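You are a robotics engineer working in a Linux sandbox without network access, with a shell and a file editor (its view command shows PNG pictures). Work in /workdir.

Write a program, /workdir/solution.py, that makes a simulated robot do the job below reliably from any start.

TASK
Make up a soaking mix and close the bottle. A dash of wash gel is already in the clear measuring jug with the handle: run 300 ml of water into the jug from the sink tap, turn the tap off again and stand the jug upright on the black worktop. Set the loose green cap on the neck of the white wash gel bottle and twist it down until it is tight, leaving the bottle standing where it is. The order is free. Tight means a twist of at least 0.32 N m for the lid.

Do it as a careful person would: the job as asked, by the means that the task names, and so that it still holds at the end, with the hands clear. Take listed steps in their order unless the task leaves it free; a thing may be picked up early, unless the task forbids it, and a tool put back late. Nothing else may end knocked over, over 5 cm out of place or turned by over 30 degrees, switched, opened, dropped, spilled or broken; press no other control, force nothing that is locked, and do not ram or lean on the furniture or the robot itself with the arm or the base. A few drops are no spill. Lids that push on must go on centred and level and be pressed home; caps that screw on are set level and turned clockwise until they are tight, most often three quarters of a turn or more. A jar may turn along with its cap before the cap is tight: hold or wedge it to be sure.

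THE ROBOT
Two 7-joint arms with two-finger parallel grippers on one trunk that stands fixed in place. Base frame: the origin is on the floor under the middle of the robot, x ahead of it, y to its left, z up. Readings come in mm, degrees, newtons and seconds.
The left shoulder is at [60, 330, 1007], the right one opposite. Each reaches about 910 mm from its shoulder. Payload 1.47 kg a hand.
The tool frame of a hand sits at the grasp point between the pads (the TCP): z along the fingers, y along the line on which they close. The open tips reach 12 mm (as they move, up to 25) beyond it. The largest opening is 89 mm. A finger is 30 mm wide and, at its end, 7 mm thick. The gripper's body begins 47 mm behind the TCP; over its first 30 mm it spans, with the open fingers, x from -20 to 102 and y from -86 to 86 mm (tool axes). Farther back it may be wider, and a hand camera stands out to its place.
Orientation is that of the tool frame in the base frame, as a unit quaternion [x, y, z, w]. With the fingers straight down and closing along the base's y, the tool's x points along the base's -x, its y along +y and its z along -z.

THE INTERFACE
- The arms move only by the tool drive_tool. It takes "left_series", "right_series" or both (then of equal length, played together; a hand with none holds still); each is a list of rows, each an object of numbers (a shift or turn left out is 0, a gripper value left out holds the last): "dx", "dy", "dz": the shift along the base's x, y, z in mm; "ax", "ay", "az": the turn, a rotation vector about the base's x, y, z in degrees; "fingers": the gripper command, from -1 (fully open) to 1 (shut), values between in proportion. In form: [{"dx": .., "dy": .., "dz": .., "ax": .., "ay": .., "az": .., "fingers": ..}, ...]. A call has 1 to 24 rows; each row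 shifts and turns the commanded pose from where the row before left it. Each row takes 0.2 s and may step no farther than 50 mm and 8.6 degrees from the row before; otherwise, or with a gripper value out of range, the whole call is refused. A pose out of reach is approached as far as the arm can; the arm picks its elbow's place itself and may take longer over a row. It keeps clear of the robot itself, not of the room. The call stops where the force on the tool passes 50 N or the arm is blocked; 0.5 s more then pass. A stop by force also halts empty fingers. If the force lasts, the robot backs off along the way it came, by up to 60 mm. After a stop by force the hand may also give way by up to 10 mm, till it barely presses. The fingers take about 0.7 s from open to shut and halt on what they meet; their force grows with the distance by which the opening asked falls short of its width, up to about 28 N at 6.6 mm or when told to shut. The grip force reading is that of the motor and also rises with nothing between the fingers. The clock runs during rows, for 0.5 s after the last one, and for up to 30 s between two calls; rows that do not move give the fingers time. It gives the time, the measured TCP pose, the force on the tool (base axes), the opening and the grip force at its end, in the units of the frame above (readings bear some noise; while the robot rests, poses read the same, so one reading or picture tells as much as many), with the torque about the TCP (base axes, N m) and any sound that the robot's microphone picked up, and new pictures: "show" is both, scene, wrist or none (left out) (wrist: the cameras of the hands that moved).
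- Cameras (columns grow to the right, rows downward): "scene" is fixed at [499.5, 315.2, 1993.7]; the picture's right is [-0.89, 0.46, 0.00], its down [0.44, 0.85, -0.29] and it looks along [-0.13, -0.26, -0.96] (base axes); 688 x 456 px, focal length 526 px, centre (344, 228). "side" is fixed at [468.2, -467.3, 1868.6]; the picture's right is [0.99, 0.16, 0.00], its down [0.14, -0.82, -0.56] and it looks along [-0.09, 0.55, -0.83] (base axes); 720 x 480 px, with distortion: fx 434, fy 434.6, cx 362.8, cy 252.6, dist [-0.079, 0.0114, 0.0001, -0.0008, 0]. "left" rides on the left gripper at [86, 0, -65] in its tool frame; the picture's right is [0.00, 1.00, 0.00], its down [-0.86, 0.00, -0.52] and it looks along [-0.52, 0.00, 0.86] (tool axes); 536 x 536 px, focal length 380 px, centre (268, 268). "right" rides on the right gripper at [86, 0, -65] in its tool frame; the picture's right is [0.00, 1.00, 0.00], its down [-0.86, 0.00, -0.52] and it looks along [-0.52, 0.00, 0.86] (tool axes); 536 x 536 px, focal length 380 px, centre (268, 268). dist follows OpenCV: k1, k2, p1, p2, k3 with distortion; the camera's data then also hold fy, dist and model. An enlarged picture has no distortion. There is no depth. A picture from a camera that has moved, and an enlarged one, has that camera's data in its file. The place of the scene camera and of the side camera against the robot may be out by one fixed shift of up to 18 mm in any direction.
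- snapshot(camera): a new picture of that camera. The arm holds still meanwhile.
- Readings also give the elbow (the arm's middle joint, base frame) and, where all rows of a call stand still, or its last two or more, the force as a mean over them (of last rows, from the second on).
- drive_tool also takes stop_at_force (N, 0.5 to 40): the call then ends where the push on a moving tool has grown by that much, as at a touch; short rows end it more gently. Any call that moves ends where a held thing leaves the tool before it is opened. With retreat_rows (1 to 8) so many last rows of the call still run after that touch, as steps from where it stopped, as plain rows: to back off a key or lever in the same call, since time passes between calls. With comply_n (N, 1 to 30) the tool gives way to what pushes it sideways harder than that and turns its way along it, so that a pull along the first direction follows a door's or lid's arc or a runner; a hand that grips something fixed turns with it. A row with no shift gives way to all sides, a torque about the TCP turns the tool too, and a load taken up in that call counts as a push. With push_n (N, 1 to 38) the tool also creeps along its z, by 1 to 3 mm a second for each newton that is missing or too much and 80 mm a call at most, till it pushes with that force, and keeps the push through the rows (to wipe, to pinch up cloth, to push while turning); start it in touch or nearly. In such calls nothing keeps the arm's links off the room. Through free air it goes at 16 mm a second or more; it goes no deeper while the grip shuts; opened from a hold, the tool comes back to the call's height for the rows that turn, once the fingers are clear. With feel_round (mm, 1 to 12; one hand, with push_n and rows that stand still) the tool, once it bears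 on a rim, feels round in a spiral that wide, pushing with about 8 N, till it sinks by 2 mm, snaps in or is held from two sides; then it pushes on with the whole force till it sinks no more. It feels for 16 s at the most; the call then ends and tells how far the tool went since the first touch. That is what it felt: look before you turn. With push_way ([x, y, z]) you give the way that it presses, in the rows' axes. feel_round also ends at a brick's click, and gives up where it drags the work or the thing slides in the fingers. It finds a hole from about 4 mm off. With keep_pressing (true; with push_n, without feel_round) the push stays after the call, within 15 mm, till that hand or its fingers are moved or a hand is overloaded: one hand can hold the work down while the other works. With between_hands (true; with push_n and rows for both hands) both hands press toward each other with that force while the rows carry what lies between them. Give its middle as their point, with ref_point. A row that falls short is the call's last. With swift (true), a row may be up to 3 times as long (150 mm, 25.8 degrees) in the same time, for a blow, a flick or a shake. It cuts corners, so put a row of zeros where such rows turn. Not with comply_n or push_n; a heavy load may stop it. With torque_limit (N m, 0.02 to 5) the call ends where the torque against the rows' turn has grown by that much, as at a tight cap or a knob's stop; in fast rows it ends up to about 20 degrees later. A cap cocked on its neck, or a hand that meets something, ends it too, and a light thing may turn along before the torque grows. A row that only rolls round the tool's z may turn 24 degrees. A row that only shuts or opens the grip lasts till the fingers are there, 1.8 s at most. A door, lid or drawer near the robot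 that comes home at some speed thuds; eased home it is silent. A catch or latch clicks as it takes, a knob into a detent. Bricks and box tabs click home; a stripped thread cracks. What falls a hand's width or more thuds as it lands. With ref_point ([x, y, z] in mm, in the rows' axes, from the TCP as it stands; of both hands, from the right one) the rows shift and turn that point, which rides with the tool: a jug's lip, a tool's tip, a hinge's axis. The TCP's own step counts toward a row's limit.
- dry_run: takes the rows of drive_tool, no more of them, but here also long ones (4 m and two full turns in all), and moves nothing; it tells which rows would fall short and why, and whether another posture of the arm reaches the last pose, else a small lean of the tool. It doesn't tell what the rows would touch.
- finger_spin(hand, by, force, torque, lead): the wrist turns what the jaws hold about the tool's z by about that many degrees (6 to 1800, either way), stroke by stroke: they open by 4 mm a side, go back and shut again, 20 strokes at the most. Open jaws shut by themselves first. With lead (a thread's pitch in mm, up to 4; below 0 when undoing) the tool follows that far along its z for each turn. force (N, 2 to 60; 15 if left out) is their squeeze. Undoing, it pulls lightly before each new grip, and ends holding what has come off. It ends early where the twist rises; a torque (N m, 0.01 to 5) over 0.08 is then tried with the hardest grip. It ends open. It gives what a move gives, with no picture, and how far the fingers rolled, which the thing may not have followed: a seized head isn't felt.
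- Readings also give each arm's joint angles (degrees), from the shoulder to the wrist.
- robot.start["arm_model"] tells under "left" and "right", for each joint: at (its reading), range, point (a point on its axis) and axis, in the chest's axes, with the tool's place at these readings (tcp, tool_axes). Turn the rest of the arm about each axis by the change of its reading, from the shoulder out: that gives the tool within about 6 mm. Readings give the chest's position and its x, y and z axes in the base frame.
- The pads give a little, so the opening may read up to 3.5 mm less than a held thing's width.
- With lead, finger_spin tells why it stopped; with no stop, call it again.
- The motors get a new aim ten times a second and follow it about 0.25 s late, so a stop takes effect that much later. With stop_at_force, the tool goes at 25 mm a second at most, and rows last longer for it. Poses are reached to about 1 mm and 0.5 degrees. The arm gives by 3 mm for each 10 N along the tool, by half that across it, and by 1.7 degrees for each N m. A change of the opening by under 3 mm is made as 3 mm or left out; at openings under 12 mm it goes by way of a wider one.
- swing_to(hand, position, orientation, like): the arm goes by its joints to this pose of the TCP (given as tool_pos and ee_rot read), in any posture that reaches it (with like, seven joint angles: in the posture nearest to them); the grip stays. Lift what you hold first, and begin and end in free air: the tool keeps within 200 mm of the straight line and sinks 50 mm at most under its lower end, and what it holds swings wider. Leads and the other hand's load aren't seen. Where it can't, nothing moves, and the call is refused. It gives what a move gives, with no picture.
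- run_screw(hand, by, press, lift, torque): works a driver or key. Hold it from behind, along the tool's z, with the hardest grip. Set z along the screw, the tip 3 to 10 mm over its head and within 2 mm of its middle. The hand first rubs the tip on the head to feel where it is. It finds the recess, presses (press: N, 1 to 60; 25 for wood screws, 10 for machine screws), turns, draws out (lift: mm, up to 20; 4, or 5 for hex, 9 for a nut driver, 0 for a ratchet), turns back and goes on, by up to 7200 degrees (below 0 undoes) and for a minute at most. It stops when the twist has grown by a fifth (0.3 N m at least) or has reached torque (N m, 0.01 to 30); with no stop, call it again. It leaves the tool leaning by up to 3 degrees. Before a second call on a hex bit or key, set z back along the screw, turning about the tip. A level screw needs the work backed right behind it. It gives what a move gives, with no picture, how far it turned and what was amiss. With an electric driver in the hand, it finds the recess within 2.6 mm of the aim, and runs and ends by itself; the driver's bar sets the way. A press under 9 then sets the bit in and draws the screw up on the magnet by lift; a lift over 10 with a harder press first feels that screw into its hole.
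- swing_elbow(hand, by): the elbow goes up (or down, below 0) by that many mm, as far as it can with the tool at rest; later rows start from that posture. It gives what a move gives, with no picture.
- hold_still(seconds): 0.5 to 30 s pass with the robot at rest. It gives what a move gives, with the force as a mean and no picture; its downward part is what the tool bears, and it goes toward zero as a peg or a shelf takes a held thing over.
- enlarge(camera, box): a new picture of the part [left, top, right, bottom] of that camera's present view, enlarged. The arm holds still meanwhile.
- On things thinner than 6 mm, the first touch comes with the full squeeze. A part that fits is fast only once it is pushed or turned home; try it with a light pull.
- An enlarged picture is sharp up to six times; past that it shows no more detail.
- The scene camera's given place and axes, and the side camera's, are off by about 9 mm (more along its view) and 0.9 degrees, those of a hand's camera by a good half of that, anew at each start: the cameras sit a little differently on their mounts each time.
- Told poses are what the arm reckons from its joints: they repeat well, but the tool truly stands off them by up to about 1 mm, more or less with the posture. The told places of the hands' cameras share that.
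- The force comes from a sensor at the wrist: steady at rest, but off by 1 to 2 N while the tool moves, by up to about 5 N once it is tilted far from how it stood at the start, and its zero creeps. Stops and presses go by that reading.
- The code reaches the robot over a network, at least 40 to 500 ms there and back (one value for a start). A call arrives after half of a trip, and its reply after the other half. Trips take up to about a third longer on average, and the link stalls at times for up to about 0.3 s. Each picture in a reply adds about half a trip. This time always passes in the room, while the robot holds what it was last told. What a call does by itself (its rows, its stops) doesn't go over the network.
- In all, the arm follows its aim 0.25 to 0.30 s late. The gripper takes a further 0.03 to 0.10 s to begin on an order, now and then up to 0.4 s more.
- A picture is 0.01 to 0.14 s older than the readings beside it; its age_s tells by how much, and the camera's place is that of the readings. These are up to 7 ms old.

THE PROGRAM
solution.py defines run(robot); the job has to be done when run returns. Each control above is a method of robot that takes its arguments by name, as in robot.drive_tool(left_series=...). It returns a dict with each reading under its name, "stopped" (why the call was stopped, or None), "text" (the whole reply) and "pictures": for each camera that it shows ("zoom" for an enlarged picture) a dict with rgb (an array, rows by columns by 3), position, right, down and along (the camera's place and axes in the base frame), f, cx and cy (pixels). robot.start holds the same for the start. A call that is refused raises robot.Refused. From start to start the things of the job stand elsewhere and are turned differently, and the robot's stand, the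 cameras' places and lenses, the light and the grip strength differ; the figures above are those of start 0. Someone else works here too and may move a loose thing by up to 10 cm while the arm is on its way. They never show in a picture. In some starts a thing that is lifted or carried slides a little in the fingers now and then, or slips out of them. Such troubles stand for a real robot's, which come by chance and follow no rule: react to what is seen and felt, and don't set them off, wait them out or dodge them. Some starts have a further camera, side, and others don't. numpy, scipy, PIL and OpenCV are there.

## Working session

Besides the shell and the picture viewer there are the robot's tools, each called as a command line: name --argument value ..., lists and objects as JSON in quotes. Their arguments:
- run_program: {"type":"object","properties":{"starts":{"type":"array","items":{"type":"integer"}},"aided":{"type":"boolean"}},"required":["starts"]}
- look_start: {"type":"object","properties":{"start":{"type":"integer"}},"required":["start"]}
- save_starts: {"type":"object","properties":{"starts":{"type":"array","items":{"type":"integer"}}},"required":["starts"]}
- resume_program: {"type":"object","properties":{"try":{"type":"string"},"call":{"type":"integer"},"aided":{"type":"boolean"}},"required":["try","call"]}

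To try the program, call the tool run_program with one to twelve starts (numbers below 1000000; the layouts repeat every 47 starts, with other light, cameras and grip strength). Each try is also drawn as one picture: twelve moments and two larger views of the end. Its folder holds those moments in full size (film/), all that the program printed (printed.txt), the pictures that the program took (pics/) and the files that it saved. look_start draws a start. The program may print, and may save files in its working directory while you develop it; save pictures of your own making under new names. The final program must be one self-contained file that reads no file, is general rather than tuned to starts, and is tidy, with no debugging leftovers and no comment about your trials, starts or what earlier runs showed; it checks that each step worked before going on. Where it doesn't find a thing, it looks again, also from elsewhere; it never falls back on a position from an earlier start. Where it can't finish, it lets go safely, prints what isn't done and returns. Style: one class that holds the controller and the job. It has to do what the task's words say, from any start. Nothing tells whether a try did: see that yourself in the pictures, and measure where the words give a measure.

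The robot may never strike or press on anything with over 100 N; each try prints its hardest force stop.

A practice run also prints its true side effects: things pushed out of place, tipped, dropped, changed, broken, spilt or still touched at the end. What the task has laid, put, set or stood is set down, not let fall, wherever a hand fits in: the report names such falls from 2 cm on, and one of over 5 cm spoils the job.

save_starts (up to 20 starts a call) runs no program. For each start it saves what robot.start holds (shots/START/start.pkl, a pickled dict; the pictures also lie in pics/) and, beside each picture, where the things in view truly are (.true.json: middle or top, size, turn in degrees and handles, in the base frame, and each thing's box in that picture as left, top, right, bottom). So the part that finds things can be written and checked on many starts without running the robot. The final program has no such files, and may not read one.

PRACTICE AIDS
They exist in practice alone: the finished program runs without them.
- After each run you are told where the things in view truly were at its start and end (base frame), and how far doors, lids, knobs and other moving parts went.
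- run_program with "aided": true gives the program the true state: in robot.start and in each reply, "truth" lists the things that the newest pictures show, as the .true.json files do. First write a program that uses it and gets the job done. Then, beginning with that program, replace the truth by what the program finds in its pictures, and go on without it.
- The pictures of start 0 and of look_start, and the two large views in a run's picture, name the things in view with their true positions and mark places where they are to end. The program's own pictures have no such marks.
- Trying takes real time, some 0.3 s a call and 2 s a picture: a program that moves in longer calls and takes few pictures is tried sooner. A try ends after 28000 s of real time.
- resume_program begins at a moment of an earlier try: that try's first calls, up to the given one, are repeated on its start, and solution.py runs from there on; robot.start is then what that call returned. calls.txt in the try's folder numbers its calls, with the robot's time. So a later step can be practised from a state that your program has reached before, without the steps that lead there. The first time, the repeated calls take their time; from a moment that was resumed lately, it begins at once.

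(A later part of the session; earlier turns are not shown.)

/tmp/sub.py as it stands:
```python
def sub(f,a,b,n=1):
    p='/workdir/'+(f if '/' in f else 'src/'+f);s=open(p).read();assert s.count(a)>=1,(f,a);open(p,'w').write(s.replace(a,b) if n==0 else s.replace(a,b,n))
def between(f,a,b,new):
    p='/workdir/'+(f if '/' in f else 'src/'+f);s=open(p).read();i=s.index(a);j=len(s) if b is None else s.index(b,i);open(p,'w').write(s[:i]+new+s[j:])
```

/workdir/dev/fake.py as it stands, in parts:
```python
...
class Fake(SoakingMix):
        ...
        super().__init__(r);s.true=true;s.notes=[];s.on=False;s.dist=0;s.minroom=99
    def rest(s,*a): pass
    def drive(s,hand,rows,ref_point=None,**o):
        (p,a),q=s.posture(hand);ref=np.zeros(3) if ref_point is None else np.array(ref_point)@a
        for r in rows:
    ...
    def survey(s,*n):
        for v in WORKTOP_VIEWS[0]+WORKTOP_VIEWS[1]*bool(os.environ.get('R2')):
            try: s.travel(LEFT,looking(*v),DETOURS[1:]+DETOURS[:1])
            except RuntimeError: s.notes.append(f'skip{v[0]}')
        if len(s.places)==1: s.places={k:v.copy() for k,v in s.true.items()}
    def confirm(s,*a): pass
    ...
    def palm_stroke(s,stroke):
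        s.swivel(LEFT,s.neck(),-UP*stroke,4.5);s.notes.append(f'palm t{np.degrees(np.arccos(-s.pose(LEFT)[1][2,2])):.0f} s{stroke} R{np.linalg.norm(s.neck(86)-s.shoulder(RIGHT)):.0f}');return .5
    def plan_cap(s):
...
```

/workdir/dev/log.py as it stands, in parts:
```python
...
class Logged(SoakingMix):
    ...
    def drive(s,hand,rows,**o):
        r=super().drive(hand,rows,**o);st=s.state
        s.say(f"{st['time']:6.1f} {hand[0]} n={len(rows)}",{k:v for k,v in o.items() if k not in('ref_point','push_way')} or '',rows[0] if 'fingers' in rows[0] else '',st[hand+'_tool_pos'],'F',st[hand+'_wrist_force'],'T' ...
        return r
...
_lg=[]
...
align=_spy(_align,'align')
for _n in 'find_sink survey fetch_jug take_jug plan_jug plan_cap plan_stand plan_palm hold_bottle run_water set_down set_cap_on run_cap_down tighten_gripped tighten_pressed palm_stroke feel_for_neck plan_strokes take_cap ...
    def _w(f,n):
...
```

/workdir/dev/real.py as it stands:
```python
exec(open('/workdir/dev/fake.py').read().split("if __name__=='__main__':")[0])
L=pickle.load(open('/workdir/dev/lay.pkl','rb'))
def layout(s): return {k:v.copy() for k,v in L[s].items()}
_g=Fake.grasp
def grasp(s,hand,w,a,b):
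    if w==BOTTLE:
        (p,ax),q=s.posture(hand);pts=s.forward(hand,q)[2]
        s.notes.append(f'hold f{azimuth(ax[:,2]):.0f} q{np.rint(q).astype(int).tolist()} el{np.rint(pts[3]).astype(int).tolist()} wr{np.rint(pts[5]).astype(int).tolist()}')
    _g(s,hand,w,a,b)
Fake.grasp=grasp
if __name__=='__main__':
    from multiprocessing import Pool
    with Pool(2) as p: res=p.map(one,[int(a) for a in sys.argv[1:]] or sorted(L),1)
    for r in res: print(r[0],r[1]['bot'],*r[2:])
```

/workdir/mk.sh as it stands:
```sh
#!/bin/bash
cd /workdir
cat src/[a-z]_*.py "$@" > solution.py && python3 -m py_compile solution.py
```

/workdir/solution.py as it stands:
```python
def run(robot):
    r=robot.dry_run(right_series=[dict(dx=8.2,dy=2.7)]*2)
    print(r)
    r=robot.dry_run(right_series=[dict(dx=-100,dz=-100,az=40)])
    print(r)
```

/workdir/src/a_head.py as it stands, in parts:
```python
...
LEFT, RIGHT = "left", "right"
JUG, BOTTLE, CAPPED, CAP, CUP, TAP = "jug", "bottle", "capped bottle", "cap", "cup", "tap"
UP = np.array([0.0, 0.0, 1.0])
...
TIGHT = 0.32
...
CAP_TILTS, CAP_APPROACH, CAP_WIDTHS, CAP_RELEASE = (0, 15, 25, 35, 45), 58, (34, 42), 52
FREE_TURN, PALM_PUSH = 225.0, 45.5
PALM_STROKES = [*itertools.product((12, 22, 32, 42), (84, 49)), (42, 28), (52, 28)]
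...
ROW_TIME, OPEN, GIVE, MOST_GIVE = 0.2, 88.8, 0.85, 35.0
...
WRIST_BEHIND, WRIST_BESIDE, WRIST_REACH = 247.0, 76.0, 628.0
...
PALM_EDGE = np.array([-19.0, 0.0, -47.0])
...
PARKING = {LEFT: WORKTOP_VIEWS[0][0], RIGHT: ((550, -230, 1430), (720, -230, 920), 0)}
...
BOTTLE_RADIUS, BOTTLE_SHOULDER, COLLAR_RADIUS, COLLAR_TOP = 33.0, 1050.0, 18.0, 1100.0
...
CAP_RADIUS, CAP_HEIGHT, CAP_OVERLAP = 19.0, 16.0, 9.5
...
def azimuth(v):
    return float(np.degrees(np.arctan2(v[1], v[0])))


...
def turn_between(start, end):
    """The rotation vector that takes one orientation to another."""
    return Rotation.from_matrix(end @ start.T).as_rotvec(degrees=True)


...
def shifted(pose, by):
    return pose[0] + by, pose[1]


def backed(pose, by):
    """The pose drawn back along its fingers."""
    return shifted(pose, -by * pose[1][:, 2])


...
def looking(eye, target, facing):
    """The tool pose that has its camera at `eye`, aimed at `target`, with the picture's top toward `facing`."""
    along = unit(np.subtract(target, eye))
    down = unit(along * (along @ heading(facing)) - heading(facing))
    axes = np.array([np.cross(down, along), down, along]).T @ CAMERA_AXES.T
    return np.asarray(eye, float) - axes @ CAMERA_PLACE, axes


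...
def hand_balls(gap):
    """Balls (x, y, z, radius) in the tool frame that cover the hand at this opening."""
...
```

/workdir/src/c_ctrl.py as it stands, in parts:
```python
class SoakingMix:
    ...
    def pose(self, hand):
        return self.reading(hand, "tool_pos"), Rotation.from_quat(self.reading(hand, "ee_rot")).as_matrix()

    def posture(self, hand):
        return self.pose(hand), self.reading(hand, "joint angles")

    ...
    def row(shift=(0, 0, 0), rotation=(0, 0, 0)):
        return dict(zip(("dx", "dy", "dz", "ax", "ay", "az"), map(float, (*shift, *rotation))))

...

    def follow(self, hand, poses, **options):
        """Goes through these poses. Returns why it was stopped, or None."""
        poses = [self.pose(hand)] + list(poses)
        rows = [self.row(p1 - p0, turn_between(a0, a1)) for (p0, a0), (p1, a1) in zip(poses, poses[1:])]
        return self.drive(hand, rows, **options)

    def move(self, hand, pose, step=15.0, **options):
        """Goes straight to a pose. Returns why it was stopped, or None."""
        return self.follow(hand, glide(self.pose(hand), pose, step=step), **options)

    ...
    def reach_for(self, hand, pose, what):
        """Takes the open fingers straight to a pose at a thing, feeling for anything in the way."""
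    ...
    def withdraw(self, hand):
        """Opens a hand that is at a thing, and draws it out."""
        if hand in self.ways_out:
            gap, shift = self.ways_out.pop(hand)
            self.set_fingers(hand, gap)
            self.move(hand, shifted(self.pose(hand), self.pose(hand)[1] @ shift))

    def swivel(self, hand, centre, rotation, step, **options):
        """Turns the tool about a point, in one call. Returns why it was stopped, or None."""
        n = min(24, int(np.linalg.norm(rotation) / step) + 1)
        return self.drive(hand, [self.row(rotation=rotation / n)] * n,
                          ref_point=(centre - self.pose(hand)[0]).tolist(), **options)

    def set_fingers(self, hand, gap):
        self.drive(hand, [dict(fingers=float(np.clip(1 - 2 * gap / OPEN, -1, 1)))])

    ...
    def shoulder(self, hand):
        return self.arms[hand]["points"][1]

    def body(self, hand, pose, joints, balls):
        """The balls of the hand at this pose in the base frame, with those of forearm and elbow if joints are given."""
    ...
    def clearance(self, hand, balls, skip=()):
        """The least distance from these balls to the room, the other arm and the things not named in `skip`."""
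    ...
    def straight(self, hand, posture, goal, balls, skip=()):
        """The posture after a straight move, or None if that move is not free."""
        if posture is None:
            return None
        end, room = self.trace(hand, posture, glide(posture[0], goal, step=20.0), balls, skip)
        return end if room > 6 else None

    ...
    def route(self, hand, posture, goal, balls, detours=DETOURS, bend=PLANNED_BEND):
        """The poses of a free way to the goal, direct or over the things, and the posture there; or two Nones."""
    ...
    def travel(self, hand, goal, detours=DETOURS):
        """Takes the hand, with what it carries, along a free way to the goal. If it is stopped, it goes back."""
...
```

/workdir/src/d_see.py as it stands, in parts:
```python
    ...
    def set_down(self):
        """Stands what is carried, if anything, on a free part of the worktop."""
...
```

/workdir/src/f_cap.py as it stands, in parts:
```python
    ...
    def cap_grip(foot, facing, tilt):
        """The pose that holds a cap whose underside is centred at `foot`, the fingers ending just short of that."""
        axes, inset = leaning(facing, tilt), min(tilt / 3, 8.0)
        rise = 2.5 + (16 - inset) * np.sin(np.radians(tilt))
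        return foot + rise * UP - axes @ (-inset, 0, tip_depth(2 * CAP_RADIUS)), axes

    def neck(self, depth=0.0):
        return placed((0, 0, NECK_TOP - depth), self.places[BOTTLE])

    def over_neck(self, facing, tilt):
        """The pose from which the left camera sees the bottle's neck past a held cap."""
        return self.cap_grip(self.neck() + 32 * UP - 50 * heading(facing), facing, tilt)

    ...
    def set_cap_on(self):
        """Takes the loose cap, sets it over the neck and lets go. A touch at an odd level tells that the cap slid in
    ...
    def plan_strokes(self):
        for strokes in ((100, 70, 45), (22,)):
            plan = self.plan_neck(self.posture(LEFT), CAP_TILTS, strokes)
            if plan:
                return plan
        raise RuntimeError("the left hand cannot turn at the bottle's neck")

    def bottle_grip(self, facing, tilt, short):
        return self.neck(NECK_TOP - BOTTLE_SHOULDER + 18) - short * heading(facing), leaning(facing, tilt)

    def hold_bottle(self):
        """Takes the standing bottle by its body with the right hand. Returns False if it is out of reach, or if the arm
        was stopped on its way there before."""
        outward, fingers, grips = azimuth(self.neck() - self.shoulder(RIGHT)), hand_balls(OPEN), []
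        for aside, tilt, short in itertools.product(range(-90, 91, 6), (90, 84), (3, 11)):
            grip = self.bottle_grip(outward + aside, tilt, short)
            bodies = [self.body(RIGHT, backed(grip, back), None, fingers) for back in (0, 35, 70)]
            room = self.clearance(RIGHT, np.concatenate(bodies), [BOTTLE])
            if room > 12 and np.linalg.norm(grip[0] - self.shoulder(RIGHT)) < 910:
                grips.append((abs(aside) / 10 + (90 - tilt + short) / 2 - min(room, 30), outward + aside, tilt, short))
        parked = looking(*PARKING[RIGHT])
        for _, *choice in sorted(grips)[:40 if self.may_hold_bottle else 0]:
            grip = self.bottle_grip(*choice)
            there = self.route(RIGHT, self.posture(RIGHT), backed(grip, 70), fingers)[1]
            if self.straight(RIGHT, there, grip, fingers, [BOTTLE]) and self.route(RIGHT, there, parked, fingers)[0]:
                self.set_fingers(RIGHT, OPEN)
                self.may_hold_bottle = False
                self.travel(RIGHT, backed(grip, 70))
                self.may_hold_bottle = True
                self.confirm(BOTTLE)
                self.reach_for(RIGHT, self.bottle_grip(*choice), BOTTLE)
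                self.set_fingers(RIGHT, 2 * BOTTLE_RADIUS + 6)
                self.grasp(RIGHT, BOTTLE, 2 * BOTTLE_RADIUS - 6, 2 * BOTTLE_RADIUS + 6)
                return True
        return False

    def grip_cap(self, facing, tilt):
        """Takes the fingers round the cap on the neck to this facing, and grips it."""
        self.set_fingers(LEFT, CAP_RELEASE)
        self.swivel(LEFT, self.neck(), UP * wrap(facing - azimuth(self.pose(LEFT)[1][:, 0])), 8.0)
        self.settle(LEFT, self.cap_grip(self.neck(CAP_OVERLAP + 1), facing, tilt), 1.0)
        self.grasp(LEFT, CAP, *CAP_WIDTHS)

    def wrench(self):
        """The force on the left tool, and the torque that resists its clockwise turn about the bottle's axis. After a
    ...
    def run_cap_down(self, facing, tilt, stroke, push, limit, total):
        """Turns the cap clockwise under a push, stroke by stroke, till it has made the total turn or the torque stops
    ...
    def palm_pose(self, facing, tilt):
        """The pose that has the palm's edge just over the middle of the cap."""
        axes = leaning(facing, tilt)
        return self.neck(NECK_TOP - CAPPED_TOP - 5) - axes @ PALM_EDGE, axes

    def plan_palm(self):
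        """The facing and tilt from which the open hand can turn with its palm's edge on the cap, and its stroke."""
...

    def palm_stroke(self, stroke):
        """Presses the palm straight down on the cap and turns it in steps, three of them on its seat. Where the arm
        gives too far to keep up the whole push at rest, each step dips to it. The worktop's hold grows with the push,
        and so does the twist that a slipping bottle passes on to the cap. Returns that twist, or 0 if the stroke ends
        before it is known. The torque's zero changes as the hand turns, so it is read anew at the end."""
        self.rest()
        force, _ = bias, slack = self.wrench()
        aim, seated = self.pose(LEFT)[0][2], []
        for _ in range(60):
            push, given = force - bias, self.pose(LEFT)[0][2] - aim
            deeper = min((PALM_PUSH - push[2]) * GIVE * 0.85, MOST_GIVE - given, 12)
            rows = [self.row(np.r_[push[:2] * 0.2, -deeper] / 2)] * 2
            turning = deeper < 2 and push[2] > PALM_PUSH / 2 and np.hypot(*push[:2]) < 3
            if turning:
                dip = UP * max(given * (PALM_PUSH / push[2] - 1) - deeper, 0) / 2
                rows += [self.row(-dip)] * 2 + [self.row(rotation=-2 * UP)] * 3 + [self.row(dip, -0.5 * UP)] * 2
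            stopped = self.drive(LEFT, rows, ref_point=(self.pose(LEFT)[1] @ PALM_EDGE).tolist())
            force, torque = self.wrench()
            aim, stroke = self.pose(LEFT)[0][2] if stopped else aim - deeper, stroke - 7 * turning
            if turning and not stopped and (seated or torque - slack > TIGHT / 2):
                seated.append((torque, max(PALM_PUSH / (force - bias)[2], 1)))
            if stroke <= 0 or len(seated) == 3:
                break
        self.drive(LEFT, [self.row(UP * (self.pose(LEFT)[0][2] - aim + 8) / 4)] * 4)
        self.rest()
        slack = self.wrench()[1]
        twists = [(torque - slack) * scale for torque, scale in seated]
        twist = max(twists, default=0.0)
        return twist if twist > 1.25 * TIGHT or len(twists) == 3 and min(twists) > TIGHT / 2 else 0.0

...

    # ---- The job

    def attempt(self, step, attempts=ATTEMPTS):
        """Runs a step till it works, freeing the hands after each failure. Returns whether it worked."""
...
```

```bash
cd /workdir; ls old; diff -rq src old/v6; cat > /tmp/e1.py <<'E'
exec(open('/tmp/sub.py').read())
sub('c_ctrl.py','''        self.may_hold_bottle = True
''','''        self.barred = []        # places of the right wrist from which the hand did not get to the bottle
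''')
sub('c_ctrl.py','''    def follow(self, hand, poses, **options):
        """Goes through these poses. Returns why it was stopped, or None."""
        poses = [self.pose(hand)] + list(poses)
        rows = [self.row(p1 - p0, turn_between(a0, a1)) for (p0, a0), (p1, a1) in zip(poses, poses[1:])]
        return self.drive(hand, rows, **options)
''','''    def rows_through(self, hand, poses):
        poses = [self.pose(hand)] + poses
        return [self.row(p1 - p0, turn_between(a0, a1)) for (p0, a0), (p1, a1) in zip(poses, poses[1:])]

    def follow(self, hand, poses, **options):
        """Goes through these poses. Returns why it was stopped, or None."""
        return self.drive(hand, self.rows_through(hand, poses), **options)

    def rehearse(self, hand, poses):
        """Whether the robot, which knows its own body, expects to get through these poses."""
        rows = self.rows_through(hand, poses[::-(len(poses) // 25 + 1)][::-1])
        return "fall short" not in self.robot.dry_run(**{f"{hand}_series": rows})["text"]
''')
between('f_cap.py','    def hold_bottle(self):','    def grip_cap(','''    def plan_bottle(self):
        """The facing, tilt and shortfall of a grip on the bottle's body that the right hand gets to, or None."""
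        outward, fingers, grips = azimuth(self.neck() - self.shoulder(RIGHT)), hand_balls(OPEN), []
        for aside, tilt, short in itertools.product(range(-90, 91, 6), (90, 84), (3, 11)):
            grip = self.bottle_grip(outward + aside, tilt, short)
            bodies = [self.body(RIGHT, backed(grip, back), None, fingers) for back in (0, 35, 70)]
            room = self.clearance(RIGHT, np.concatenate(bodies), [BOTTLE])
            barred = any(np.linalg.norm(backed(grip, WRIST_BEHIND)[0] - wrist) < 100 for wrist in self.barred)
            if room > 12 and not barred and np.linalg.norm(grip[0] - self.shoulder(RIGHT)) < 910:
                grips.append((abs(aside) / 10 + (90 - tilt + short) / 2 - min(room, 30), outward + aside, tilt, short))
        for _, *choice in sorted(grips)[:40]:
            grip = self.bottle_grip(*choice)
            way, there = self.route(RIGHT, self.posture(RIGHT), backed(grip, 70), fingers)
            if (self.straight(RIGHT, there, grip, fingers, [BOTTLE]) and self.rehearse(RIGHT, way + [grip])
                    and self.route(RIGHT, there, looking(*PARKING[RIGHT]), fingers)[0]):
                return choice
        return None

    def hold_bottle(self):
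        """Takes the standing bottle by its body with the right hand. Returns False if it is out of reach."""
        choice = self.plan_bottle()
        if choice is None:
            return False
        self.barred.append(backed(self.bottle_grip(*choice), WRIST_BEHIND)[0])
        self.set_fingers(RIGHT, OPEN)
        self.travel(RIGHT, backed(self.bottle_grip(*choice), 70))
        self.confirm(BOTTLE)
        self.reach_for(RIGHT, self.bottle_grip(*choice), BOTTLE)
        self.barred.pop()
        self.set_fingers(RIGHT, 2 * BOTTLE_RADIUS + 6)
        self.grasp(RIGHT, BOTTLE, 2 * BOTTLE_RADIUS - 6, 2 * BOTTLE_RADIUS + 6)
        return True

    def look_at_cap(self):
        """Takes the left hand over the bottle and measures that. Returns the facing, tilt and stroke to turn with."""
        self.set_fingers(LEFT, CAP_RELEASE)
        facing, tilt, stroke = self.plan_strokes()
        self.travel(LEFT, self.over_neck(facing, tilt))
        self.confirm(BOTTLE)
        return facing, tilt, stroke

    def reach_for_cap(self, facing, tilt):
        grip = self.cap_grip(self.neck(CAP_OVERLAP + 1), facing, tilt)
        self.move(LEFT, shifted(grip, 40 * UP))
        self.reach_for(LEFT, grip, CAP)

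''')
between('f_cap.py','    def palm_stroke(self, stroke):','    # ---- The job','''    def palm_edge(self):
        place, axes = self.pose(LEFT)
        return place + axes @ PALM_EDGE

    def palm_stroke(self, stroke):
        """Presses the palm straight down on the cap and turns it in steps, three of them on its seat. Where the arm
        gives too far to keep up the whole push at rest, each step dips to it, against the way that the arm gives. The
        worktop's hold grows with the push, and so does the twist that a slipping bottle passes on to the cap. Returns
        the twists of the steps on the seat. The torque's zero changes as the hand turns, so it is read at the end."""
        self.rest()
        force, _ = bias, slack = self.wrench()
        aim, slant, seated = self.palm_edge(), None, []
        for _ in range(60):
            push, given = force - bias, self.palm_edge() - aim
            deeper = min((PALM_PUSH - push[2]) * GIVE * 0.85, MOST_GIVE - given[2], 12)
            shift = np.r_[push[:2] * 0.2, -deeper]
            rows = [self.row(shift / 2)] * 2
            turning = deeper < 2 and push[2] > PALM_PUSH / 2 and np.hypot(*push[:2]) < 3
            if turning:
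                slant = given / given[2] if slant is None else slant
                dip = slant * max(given[2] * (PALM_PUSH / push[2] - 1) - deeper, 0) / 2
                rows += [self.row(-dip)] * 2 + [self.row(rotation=-(PALM_STEP - 1) / 3 * UP)] * 3
                rows += [self.row(dip, -0.5 * UP)] * 2
            stopped = self.drive(LEFT, rows, ref_point=(self.pose(LEFT)[1] @ PALM_EDGE).tolist())
            force, torque = self.wrench()
            aim, stroke = self.palm_edge() if stopped else aim + shift, stroke - PALM_STEP * turning
            if turning and not stopped and (seated or torque - slack > TIGHT / 2):
                seated.append((torque, max(PALM_PUSH / (force - bias)[2], 1)))
            if stroke <= 0 or len(seated) == 3:
                break
        self.drive(LEFT, [self.row(UP * (self.palm_edge()[2] - aim[2] + 8) / 4)] * 4)
        self.rest()
        slack = self.wrench()[1]
        return [(torque - slack) * scale for torque, scale in seated if torque - slack > TIGHT / 3]

    def tighten_pressed(self, facing, tilt, stroke):
        """Screws down the cap of a bottle that the worktop holds under the hand's push. If the bottle has gone along
        by much, it is turned back with no push. Returns the twist that the cap took."""
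        self.run_cap_down(facing, tilt, stroke, 12.0, 0.09, FREE_TURN)
        self.withdraw(LEFT)
        self.cap_turn, twists = FREE_TURN, []
        for _ in range(10):
            self.set_fingers(LEFT, OPEN)
            facing, tilt, stroke = self.plan_palm()
            self.travel(LEFT, backed(self.palm_pose(facing, tilt), 75))
            self.confirm(BOTTLE)
            self.reach_for(LEFT, self.palm_pose(facing, tilt), BOTTLE)
            twists += self.palm_stroke(stroke)
            self.withdraw(LEFT)
            if len(twists) > 6 or max(twists, default=0.0) > TIGHT * (1.15 if len(twists) > 2 else 1.25):
                break
        if len(twists) > 3:
            facing, tilt, stroke = self.look_at_cap()
            self.reach_for_cap(facing, tilt)
            self.grip_cap(facing - stroke, tilt)
            self.swivel(LEFT, self.neck(), UP * min(PALM_STEP * (len(twists) - 1), stroke), 4.5)
        return max(twists, default=0.0)

    def close_bottle(self):
        """Sets the cap on and screws it tight, with the bottle in the right hand where that reaches it."""
        self.survey(BOTTLE, CAP)
        self.set_down()
        if not self.cap_is_on:
            self.set_cap_on()
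        facing, tilt, stroke = self.look_at_cap()
        bottle_is_held = self.hold_bottle()
        if bottle_is_held:
            facing, tilt, stroke = self.look_at_cap()
        self.reach_for_cap(facing, tilt)
        twist = (self.tighten_gripped if bottle_is_held else self.tighten_pressed)(facing, tilt, stroke)
        self.tightness = max(self.tightness, twist)
        self.withdraw(LEFT)
        self.withdraw(RIGHT)
        self.confirm(BOTTLE)
        if self.tightness < (TIGHT if bottle_is_held else TIGHT / 2):
            raise RuntimeError(f"the cap took a twist of only {twist:.2f} N m")

''')
sub('a_head.py','FREE_TURN, PALM_PUSH = 225.0, 45.5','FREE_TURN, PALM_PUSH, PALM_STEP = 225.0, 45.5, 7.0')
sub('dev/fake.py',"    def rest(s,*a): pass\n","    def rest(s,*a): pass\n    def rehearse(s,*a): return True\n")
sub('dev/fake.py',"R{np.linalg.norm(s.neck(86)-s.shoulder(RIGHT)):.0f}');return .5","R{np.linalg.norm(s.neck(86)-s.shoulder(RIGHT)):.0f}');return [.3,.3,.3]")
sub('dev/log.py','plan_palm hold_bottle','plan_palm plan_bottle rehearse look_at_cap hold_bottle')
E
python3 /tmp/e1.py; ./mk.sh; awk 'length>120' solution.py; python3 dev/real.py 38 46 22 18
```

```text
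aid_v1.py
src_v1
v1
v2
v3
v4
v5
v6
38 [785, 434] ['jug t40', 'cap t35', 'turn t35 s45', 'palm t42 s84 R1053'] ['Not done: the full twist'] 932 20.5
46 [422, 81] ['jug t40', 'cap t0', 'hold f19 q[-36, -89, 83, 149, -12, -25, 97] el[-146, -115, 1016] wr[202, -73, 1041]', 'turn t0 s100', 'held'] [] 1563 4.9
22 [745, 357] ['jug t40', 'cap t25', 'turn t25 s45', 'palm t32 s84 R971'] ['Not done: the full twist'] 900 14.7
18 [717, 407] ['jug t40', 'cap t25', 'turn t25 s70', 'palm t22 s49 R987'] ['Not done: the full twist'] 948 10.7
```

```bash
cd /workdir; cat > dev/mixed.py <<'E'


def run(robot):
    j=Logged(robot);_lg.append(j)
    b=[t for t in robot.start.get('truth',[]) if 'bottle' in t['name']]
    if b and b[0]['centre'][0]>640:
        j.attempt(j.find_sink);print(j.attempt(j.close_bottle));j.attempt(j.clear_hands,2);print('twist',j.tightness)
    else: j.run()
E
./mk.sh dev/log.py dev/mixed.py
```

```text
(no output)
```

run_program --starts '[1307,22,18,46,6]' --aided true

```text
start 1307: the program ran to its end; ended at 742 s after 470 calls; force stops 0; side effects: none; picture: runs/048_start1307/film.png
truly, at the start (base frame, mm): measuring jug middle [517.0, 41.0, 985.0], turned -149.0 degrees; wash gel bottle middle [786.0, 433.0, 1019.0], turned -66.0 degrees; lid middle [570.0, 350.0, 928.0], turned -90.0 degrees
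truly, at the end (base frame, mm): measuring jug middle [517.0, 41.0, 985.0], turned -149.0 degrees; black worktop top [630.0, 650.0, 920.0], turned -90.0 degrees; wash gel bottle middle [785.0, 430.0, 1019.0], turned -59.0 degrees; sink tap middle [774.0, -283.0, 997.0], turned to -0.0 degrees (shut 0.0, open 50.0); lid middle [785.0, 430.0, 1114.0], turned 1.0 degrees
truly, parts that move: sink tap turns from 0 (shut) to 50 (open) degrees: -0 at the start, -0 to -0 on the way, -0 at the end; tumble dryer buzzer key slides from 0 (shut) to 3 (open) mm: -0 at the start, -0 to -0 on the way, -0 at the end; tumble dryer start key slides from 0 (shut) to 3 (open) mm: -0 at the start, -0 to -0 on the way, -0 at the end
close_bottle: the cap has slipped from the fingers
close_bottle: the cap did not go over the neck
True
twist 0.36888110539598135

start 22: the program ran to its end; ended at 167 s after 108 calls; force stops 0; side effects: none; picture: runs/048_start22/film.png
truly, at the start (base frame, mm): measuring jug middle [504.0, 61.0, 985.0], turned 126.0 degrees; black worktop top [630.0, 600.0, 920.0], turned -90.0 degrees; wash gel bottle middle [744.0, 357.0, 1019.0], turned 138.0 degrees; lid middle [570.0, 300.0, 928.0], turned -90.0 degrees; tumble dryer power key middle [354.0, 123.0, 808.0], slid to -0.0 (shut 0.0, open 3.0)
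truly, at the end (base frame, mm): measuring jug middle [504.0, 61.0, 985.0], turned 126.0 degrees; black worktop top [630.0, 600.0, 920.0], turned -90.0 degrees; wash gel bottle middle [744.0, 360.0, 1019.0], turned 126.0 degrees; lid middle [744.0, 360.0, 1114.0], turned 5.0 degrees; sink tap middle [774.0, -333.0, 997.0], turned to -0.0 degrees (shut 0.0, open 50.0); navy iron cord middle [779.0, 4.0, 1609.0]
truly, parts that move: tumble dryer power key slides from 0 (shut) to 3 (open) mm: -0 at the start, -0 to -0 on the way, -0 at the end; sink tap turns from 0 (shut) to 50 (open) degrees: -0 at the start, -0 to -0 on the way, -0 at the end
True
twist 0.4227073355925616

start 18: the program ran to its end; ended at 173 s after 103 calls; force stops 0; side effects: none; picture: runs/048_start18/film.png
truly, at the start (base frame, mm): measuring jug middle [723.0, 50.0, 985.0], turned 37.0 degrees; wash gel bottle middle [717.0, 407.0, 1019.0], turned 159.0 degrees; lid middle [570.0, 350.0, 928.0], turned -90.0 degrees; tumble dryer power key middle [354.0, 173.0, 808.0], slid to -0.0 (shut 0.0, open 3.0)
truly, at the end (base frame, mm): measuring jug middle [723.0, 50.0, 985.0], turned 37.0 degrees; black worktop top [630.0, 650.0, 920.0], turned -90.0 degrees; wash gel bottle middle [713.0, 411.0, 1019.0], turned 146.0 degrees; lid middle [713.0, 411.0, 1114.0], turned 2.0 degrees; sink tap middle [774.0, -283.0, 997.0], turned to -0.0 degrees (shut 0.0, open 50.0)
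truly, parts that move: tumble dryer power key slides from 0 (shut) to 3 (open) mm: -0 at the start, -0 to -0 on the way, -0 at the end; sink tap turns from 0 (shut) to 50 (open) degrees: -0 at the start, -0 to -0 on the way, -0 at the end
True
twist 0.5108521761200496

start 46: the program ran to its end; ended at 320 s after 188 calls; force stops 0; side effects: none; picture: runs/048_start46/film.png
truly, at the start (base frame, mm): measuring jug middle [639.0, 40.0, 985.0], turned -107.0 degrees; black worktop top [630.0, 650.0, 920.0], turned -90.0 degrees; wash gel bottle middle [422.0, 81.0, 1019.0], turned -109.0 degrees
truly, at the end (base frame, mm): measuring jug middle [795.0, 292.0, 985.0], turned 0.0 degrees; black worktop top [630.0, 650.0, 920.0], turned -90.0 degrees; wash gel bottle middle [422.0, 82.0, 1019.0], turned -109.0 degrees; lid middle [422.0, 82.0, 1114.0], turned -23.0 degrees; sink tap middle [774.0, -283.0, 997.0], turned to -0.0 degrees (shut 0.0, open 50.0)
truly, parts that move: sink tap turns from 0 (shut) to 50 (open) degrees: -0 at the start, -0 to 0.2 on the way, -0 at the end
close_bottle: the right hand did not get to the bottle
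Water in the jug: 299 ml. Twist on the cap: 0.38 N m.

start 6: the program ran to its end; ended at 175 s after 112 calls; force stops 0; side effects: none; picture: runs/048_start6/film.png
truly, at the start (base frame, mm): measuring jug middle [610.0, 103.0, 985.0], turned -96.0 degrees; black worktop top [630.0, 700.0, 920.0], turned -90.0 degrees; wash gel bottle middle [699.0, 413.0, 1019.0], turned 37.0 degrees; lid middle [570.0, 400.0, 928.0], turned -90.0 degrees
truly, at the end (base frame, mm): measuring jug middle [610.0, 103.0, 985.0], turned -96.0 degrees; black worktop top [630.0, 700.0, 920.0], turned -90.0 degrees; wash gel bottle middle [703.0, 417.0, 1019.0], turned 24.0 degrees; lid middle [703.0, 417.0, 1114.0], turned 26.0 degrees; sink tap middle [774.0, -233.0, 997.0], turned to -0.0 degrees (shut 0.0, open 50.0)
truly, parts that move: sink tap turns from 0 (shut) to 50 (open) degrees: -0 at the start, -0 to -0 on the way, -0 at the end
True
twist 0.3685940370491139
```

```bash
cd /workdir; awk '/>> hold_bottle/{c++} c>=1' runs/048_start46/log.txt | grep -v "locate\|align" | cut -c1-200 | head -150
```

```text
>> hold_bottle
>> plan_bottle
>> rehearse
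<< rehearse True cpu 0.0 water 298.9
<< plan_bottle [18.691721285045666, 90, 11] cpu 3.0 water 298.9
 198.4 r n=1  {'fingers': -1.0} [544.0, -230.9, 1322.8] F [0.2, -0.4, -0.1] T [0.05, 0.0, 0.03] g 88.8 0.0 q [0, -24, 11, 104, -7, 50, 15]  
 201.8 r n=13   [344.9, 56.1, 1031.7] F [-0.7, 0.4, -0.2] T [0.01, 0.01, -0.14] g 88.8 0.0 q [-18, -86, 88, 159, 9, -15, 77]  
   PIC 25 [('measuring ju', [795.0, 292.0, 985.0], 0.0, 0), ('wash gel bot', [422.0, 82.0, 1019.0], -109.0, 0), ('lid', [422.0, 82.0, 1116.0], -126.0, 0)]
 204.7 r n=14 {'stop_at_force': 6.0}  [361.7, 62.4, 1032.1] F [-0.6, 0.3, -0.2] T [0.01, -0.01, -0.11] g 88.8 0.1 q [-22, -85, 88, 156, 9, -18, 77]  
!! hold_bottle RuntimeError('the right hand did not get to the bottle')
!! close_bottle RuntimeError('the right hand did not get to the bottle')
 205.5 r n=1  {'fingers': -1.0} [361.7, 62.3, 1032.2] F [-0.6, 0.2, -0.2] T [0.01, -0.02, -0.09] g 88.8 0.1 q [-22, -85, 88, 156, 9, -18, 77]  
 206.5 r n=2   [345.0, 56.4, 1032.1] F [-0.5, 0.3, 0.0] T [0.0, 0.0, -0.12] g 88.8 0.1 q [-18, -85, 88, 159, 10, -15, 77]  
 209.8 r n=13   [544.3, -230.1, 1321.8] F [-0.1, -0.2, -0.1] T [0.04, -0.04, 0.01] g 88.8 0.0 q [0, -24, 11, 104, -6, 51, 14]  
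>> close_bottle
>> survey
 212.7 l n=11   [386.4, 381.7, 1317.6] F [0.4, 0.0, -0.1] T [-0.02, 0.02, 0.0] g 51.6 0.2 q [44, -48, -20, 104, -30, 89, 17]  
   PIC 26 [('measuring ju', [795.0, 292.0, 985.0], 0.0, 0), ('wash gel bot', [422.0, 82.0, 1019.0], -109.0, 0), ('lid', [422.0, 82.0, 1116.0], -126.0, 0), ('sink tap', [774.0, -283.0, 997.0], -0.0, No
 216.4 l n=5   [550.4, 392.6, 1286.2] F [-0.4, 0.0, 0.4] T [-0.01, -0.01, 0.01] g 51.6 0.0 q [53, -28, -42, 97, -26, 68, 10]  
   PIC 27 [('measuring ju', [795.0, 292.0, 985.0], 0.0, 0), ('wash gel bot', [422.0, 82.0, 1019.0], -109.0, 0), ('lid', [422.0, 82.0, 1116.0], -126.0, 0), ('sink tap', [774.0, -283.0, 997.0], -0.0, No
 220.8 l n=8   [554.0, 137.9, 1285.8] F [0.0, 0.8, 0.3] T [-0.09, 0.01, -0.07] g 51.6 0.1 q [67, -16, -36, 93, -15, 62, 11]  
   PIC 28 [('measuring ju', [795.0, 292.0, 985.0], 0.0, 0), ('wash gel bot', [422.0, 82.0, 1019.0], -109.0, 0), ('lid', [422.0, 82.0, 1116.0], -126.0, 0), ('sink tap', [774.0, -283.0, 997.0], -0.0, No
 224.5 l n=5   [388.9, 116.0, 1317.2] F [-0.2, 0.3, 0.2] T [-0.04, -0.02, -0.02] g 51.6 0.0 q [65, -33, -14, 100, -24, 80, 29]  
   PIC 29 [('measuring ju', [795.0, 292.0, 985.0], 0.0, 0), ('wash gel bot', [422.0, 82.0, 1019.0], -109.0, 0), ('lid', [422.0, 82.0, 1116.0], -126.0, 0), ('sink tap', [774.0, -283.0, 997.0], -0.0, No
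<< survey {'tap': [791.8, -227.6, -0.1], 'jug': [775.5, 291.4, 0.0], 'cup': [633.6, 198.7, 0.0], 'bottle': [423.2, 81.5, 0.0]} cpu 0.6 water 298.9
>> set_down
<< set_down None cpu 0.0 water 298.9
>> look_at_cap
 227.0 l n=1  {'fingers': -0.1711711711711712} [388.9, 116.1, 1317.2] F [-0.4, 0.2, 0.2] T [-0.02, -0.04, 0.0] g 51.6 0.0 q [65, -33, -14, 100, -24, 80, 29]  
>> plan_strokes
<< plan_strokes (15.627608570318216, 0, 100) cpu 0.0 water 298.9
 229.3 l n=8   [375.7, 68.2, 1176.4] F [-0.4, 0.5, 0.5] T [-0.07, -0.06, 0.0] g 51.6 0.1 q [58, -10, -16, 92, -3, 97, 58]  
   PIC 30 [('measuring ju', [795.0, 292.0, 985.0], 0.0, 0), ('wash gel bot', [422.0, 82.0, 1019.0], -109.0, 0), ('lid', [422.0, 82.0, 1116.0], -126.0, 0), ('sink tap', [774.0, -283.0, 997.0], -0.0, No
<< look_at_cap (15.627608570318216, 0, 100) cpu 0.1 water 298.9
>> hold_bottle
>> plan_bottle
>> rehearse
<< rehearse True cpu 0.0 water 298.9
<< plan_bottle [102.68909014788952, 84, 11] cpu 4.8 water 298.9
 236.4 r n=1  {'fingers': -1.0} [544.0, -229.7, 1321.6] F [0.0, -0.5, -0.1] T [0.05, -0.02, 0.03] g 88.8 0.1 q [0, -24, 12, 104, -7, 50, 14]  
 241.3 r n=20   [439.1, 3.9, 1039.4] F [-0.4, 2.1, 0.3] T [-0.11, 0.04, -0.04] g 88.8 0.0 q [117, -56, -87, 131, 43, 40, -113]  
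   PIC 31 [('measuring ju', [795.0, 292.0, 985.0], 0.0, 0), ('wash gel bot', [422.0, 82.0, 1019.0], -109.0, 0), ('lid', [422.0, 82.0, 1116.0], -126.0, 0), ('sink tap', [774.0, -283.0, 997.0], -0.0, No
 246.0 r n=14 {'stop_at_force': 6.0}  [423.9, 71.3, 1032.6] F [-0.2, 2.3, -0.1] T [-0.04, 0.04, -0.01] g 88.8 0.1 q [130, -59, -88, 129, 47, 29, -116]  
   settled [-0.21  0.19  0.6 ]
 247.0 r n=1  {'fingers': -0.6216216216216217} [424.1, 71.3, 1032.8] F [-0.1, 2.3, -0.2] T [-0.03, 0.04, 0.01] g 72.0 0.1 q [130, -59, -87, 129, 47, 29, -116]  
 248.6 r n=1  {'fingers': 1.0} [424.8, 71.2, 1032.8] F [0.1, 2.2, -0.2] T [-0.03, 0.07, -0.03] g 65.7 28.1 q [130, -59, -88, 129, 47, 29, -116]  
<< hold_bottle True cpu 5.0 water 298.9
>> look_at_cap
 249.4 l n=1  {'fingers': -0.1711711711711712} [375.7, 68.1, 1176.2] F [0.1, 0.3, 0.2] T [-0.05, 0.02, 0.01] g 51.6 0.0 q [58, -10, -16, 92, -3, 97, 58]  
>> plan_strokes
<< plan_strokes (15.54978416986097, 0, 100) cpu 0.0 water 298.9
 250.3 l n=1   [373.1, 68.5, 1175.9] F [-0.1, -0.3, 0.2] T [0.03, -0.01, 0.01] g 51.6 0.1 q [58, -10, -15, 93, -3, 97, 58]  
   PIC 32 [('measuring ju', [795.0, 292.0, 985.0], 0.0, 0), ('wash gel bot', [422.0, 82.0, 1019.0], -108.0, 0), ('lid', [421.0, 82.0, 1117.0], -126.0, 0)]
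<< look_at_cap (15.54978416986097, 0, 100) cpu 0.1 water 298.9
 252.9 l n=4   [420.3, 81.7, 1174.1] F [0.2, -0.3, 0.0] T [0.03, 0.03, 0.0] g 51.6 0.0 q [55, -4, -19, 87, -2, 97, 51]  
 255.4 l n=9 {'stop_at_force': 6.0}  [420.1, 81.4, 1133.6] F [0.2, 0.0, 0.6] T [-0.01, 0.03, 0.01] g 51.6 0.1 q [54, -7, -18, 97, -2, 90, 52]  
   settled [-0.39 -0.5  -0.28]
>> tighten_gripped
>> run_cap_down
 256.2 l n=1  {'fingers': -0.1711711711711712} [420.1, 81.4, 1133.8] F [-0.1, 0.0, 0.6] T [0.0, -0.02, 0.01] g 51.6 0.0 q [54, -7, -18, 97, -2, 90, 52]  
 257.0 l n=1   [420.1, 81.4, 1133.8] F [0.4, 0.1, 0.5] T [-0.02, 0.05, 0.01] g 51.6 0.0 q [54, -7, -18, 97, -2, 90, 52]  
   settled [-0.39 -0.5  -0.08]
 258.8 l n=1  {'fingers': 1.0} [420.2, 81.7, 1133.9] F [-0.2, 0.6, 1.0] T [-0.04, -0.02, 0.01] g 37.5 27.7 q [54, -7, -18, 97, -2, 90, 52]  
 259.8 l n=2   [420.4, 81.7, 1133.8] F [-0.8, 1.1, 7.2] T [0.06, 0.1, 0.0] g 37.5 27.7 q [54, -7, -18, 97, -2, 90, 52]  
 265.0 l n=23 {'torque_limit': 0.12}  [421.5, 83.2, 1132.6] F [-0.1, 1.6, 4.8] T [0.14, -0.16, 0.04] g 37.5 28.0 q [63, -7, -26, 97, -3, 90, -47]  
 265.9 l n=1   [421.0, 83.0, 1132.8] F [1.5, 0.5, 0.1] T [0.12, -0.37, 0.05] g 37.5 27.3 q [63, -8, -26, 97, -4, 90, -47]  
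 266.9 l n=1  {'fingers': -0.1711711711711712} [420.2, 81.8, 1134.1] F [-0.1, 0.3, 0.3] T [-0.05, -0.01, 0.0] g 51.6 0.0 q [63, -7, -26, 96, -3, 90, -47]  
 270.3 l n=13   [420.4, 81.8, 1133.6] F [0.0, 0.4, 0.2] T [-0.08, 0.01, 0.01] g 51.6 0.1 q [54, -7, -18, 97, -2, 90, 52]  
   settled [-0.09 -0.1  -0.28]
 271.3 l n=1  {'fingers': 1.0} [420.3, 81.9, 1133.7] F [0.5, -0.1, 0.5] T [-0.04, 0.05, 0.03] g 37.5 27.8 q [54, -7, -18, 97, -2, 90, 52]  
 272.4 l n=2   [420.5, 81.8, 1133.7] F [-0.6, 0.5, 4.7] T [0.02, -0.01, 0.0] g 37.5 27.8 q [54, -7, -18, 97, -2, 90, 51]  
 278.4 l n=23 {'torque_limit': 0.12}  [421.7, 82.6, 1132.4] F [0.3, 1.2, 3.9] T [0.12, -0.18, 0.0] g 37.5 27.5 q [63, -7, -26, 97, -3, 90, -47]  
 280.0 l n=1   [420.1, 82.9, 1132.8] F [2.2, 1.3, -0.9] T [0.09, -0.3, 0.01] g 37.5 28.0 q [63, -8, -26, 97, -4, 90, -47]  
 281.8 l n=1  {'fingers': -0.1711711711711712} [419.8, 82.4, 1133.2] F [-0.2, 0.3, 0.5] T [-0.05, -0.03, 0.0] g 52.5 0.0 q [63, -7, -26, 96, -3, 90, -48]  
 285.1 l n=13   [419.8, 81.0, 1133.7] F [-0.2, -0.1, -0.1] T [0.01, -0.04, 0.01] g 52.5 0.1 q [54, -7, -18, 97, -2, 90, 52]  
 285.9 l n=1   [419.9, 81.3, 1133.7] F [-0.3, 0.1, 0.0] T [-0.01, -0.04, 0.01] g 52.5 0.1 q [54, -7, -18, 97, -2, 90, 52]  
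   settled [-0.59 -0.6  -0.18]
 286.9 l n=1  {'fingers': 1.0} [420.8, 81.5, 1133.6] F [-0.9, 0.1, 0.6] T [0.0, -0.12, 0.01] g 37.2 28.2 q [54, -7, -18, 97, -2, 90, 52]  
 287.9 l n=2   [420.9, 81.5, 1133.6] F [-0.7, 0.1, 5.7] T [0.11, 0.07, 0.0] g 37.2 27.6 q [54, -7, -18, 97, -2, 90, 52]  
 291.0 l n=23 {'torque_limit': 0.12}  [420.3, 82.0, 1133.1] F [-0.2, 0.4, 0.5] T [0.03, 0.01, -0.18] g 37.2 27.8 q [55, -7, -18, 97, -2, 90, 4]  STOP stopped in row 13 (left hand): the torque grew by 
 292.1 l n=2   [420.4, 82.3, 1133.1] F [-0.4, 0.9, 5.3] T [0.04, 0.08, -0.18] g 37.2 28.6 q [55, -7, -18, 97, -2, 90, 4]  
 293.0 l n=12 {'torque_limit': 0.12}  [420.6, 82.3, 1133.1] F [0.1, 0.3, 1.0] T [-0.02, 0.08, -0.21] g 37.2 28.5 q [54, -7, -18, 97, -2, 90, 2]  STOP stopped in row 2 (left hand): the torque grew by t
<< run_cap_down True cpu 0.2 water 298.9
 294.2 l n=1  {'fingers': -0.1711711711711712} [420.6, 82.4, 1133.0] F [-0.3, 0.0, 0.2] T [-0.01, -0.04, 0.0] g 52.5 0.0 q [54, -7, -18, 97, -2, 90, 2]  
 296.3 l n=7   [420.2, 82.5, 1133.2] F [0.3, 0.6, 0.5] T [-0.09, 0.05, -0.01] g 52.5 0.0 q [50, -7, -14, 97, -2, 89, 51]  
   settled [-0.29  0.6  -0.68]
 297.5 l n=1  {'fingers': 1.0} [420.4, 82.5, 1133.5] F [0.2, -1.0, 1.3] T [-0.12, -0.02, -0.04] g 37.2 28.0 q [50, -7, -14, 97, -2, 89, 51]  
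   wrench -0.100 [ 0.13 -1.19  1.32]
 299.4 l n=1   [420.6, 82.5, 1133.4] F [0.1, -1.2, 0.1] T [0.04, -0.03, 0.24] g 37.2 27.9 q [50, -7, -15, 97, -2, 89, 48]  
   wrench 0.200 [ 0.09 -0.95  0.01]
 301.3 l n=1   [420.7, 82.3, 1133.2] F [0.2, -0.1, 0.4] T [-0.07, 0.0, 0.32] g 37.2 28.3 q [50, -7, -15, 97, -2, 89, 45]  
   wrench 0.270 [ 0.19 -0.17  0.22]
 303.3 l n=1   [420.8, 82.3, 1133.1] F [0.0, -0.4, 0.5] T [0.01, -0.03, 0.39] g 37.2 28.5 q [50, -7, -15, 97, -2, 89, 42]  
   wrench 0.380 [ 0.01 -0.29  0.27]
 305.4 l n=1  {'fingers': -0.1711711711711712} [420.8, 82.2, 1133.0] F [-0.2, -0.1, 0.2] T [0.0, -0.04, 0.0] g 52.5 0.0 q [50, -7, -15, 97, -2, 89, 41]  
   wrench 0.000 [-0.27 -0.05  0.28]
<< tighten_gripped 0.3797690684635407 cpu 0.2 water 298.9
 307.3 l n=1  {'fingers': -0.16216216216216228} [420.8, 82.2, 1133.0] F [-0.4, 0.0, 0.1] T [-0.02, -0.07, 0.0] g 52.5 0.1 q [50, -7, -15, 97, -2, 89, 41]  
 308.5 l n=3   [420.7, 82.4, 1173.0] F [0.0, 0.8, -0.1] T [-0.12, 0.0, 0.0] g 52.5 0.1 q [50, -5, -14, 88, -1, 96, 40]  
 309.5 r n=1  {'fingers': -1.0} [424.3, 71.0, 1032.8] F [-0.1, 2.3, -0.2] T [-0.03, 0.07, -0.01] g 88.8 0.1 q [129, -59, -87, 130, 47, 28, -116]  
 311.2 r n=5   [438.5, 3.1, 1039.1] F [-0.6, 2.5, 0.1] T [-0.07, 0.04, -0.08] g 88.8 0.1 q [117, -57, -86, 132, 42, 38, -112]  
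   PIC 33 [('measuring ju', [795.0, 292.0, 985.0], 0.0, 0), ('wash gel bot', [422.0, 82.0, 1019.0], -109.0, 0), ('lid', [422.0, 82.0, 1114.0], -23.0, 0), ('sink tap', [774.0, -283.0, 997.0], -0.0, Non
<< close_bottle None cpu 6.2 water 298.9
>> clear_hands
>> set_down
<< set_down None cpu 0.0 water 298.9
 315.1 l n=10   [386.2, 382.3, 1317.9] F [0.1, 0.0, 0.3] T [-0.02, 0.02, -0.01] g 52.5 0.1 q [45, -48, -20, 103, -31, 90, 18]  
 319.7 r n=20   [544.9, -229.9, 1321.2] F [-0.1, -0.1, 0.0] T [0.03, -0.02, 0.01] g 88.8 0.1 q [0, -23, 11, 104, -7, 51, 15]  
<< clear_hands None cpu 0.1 water 298.9
```

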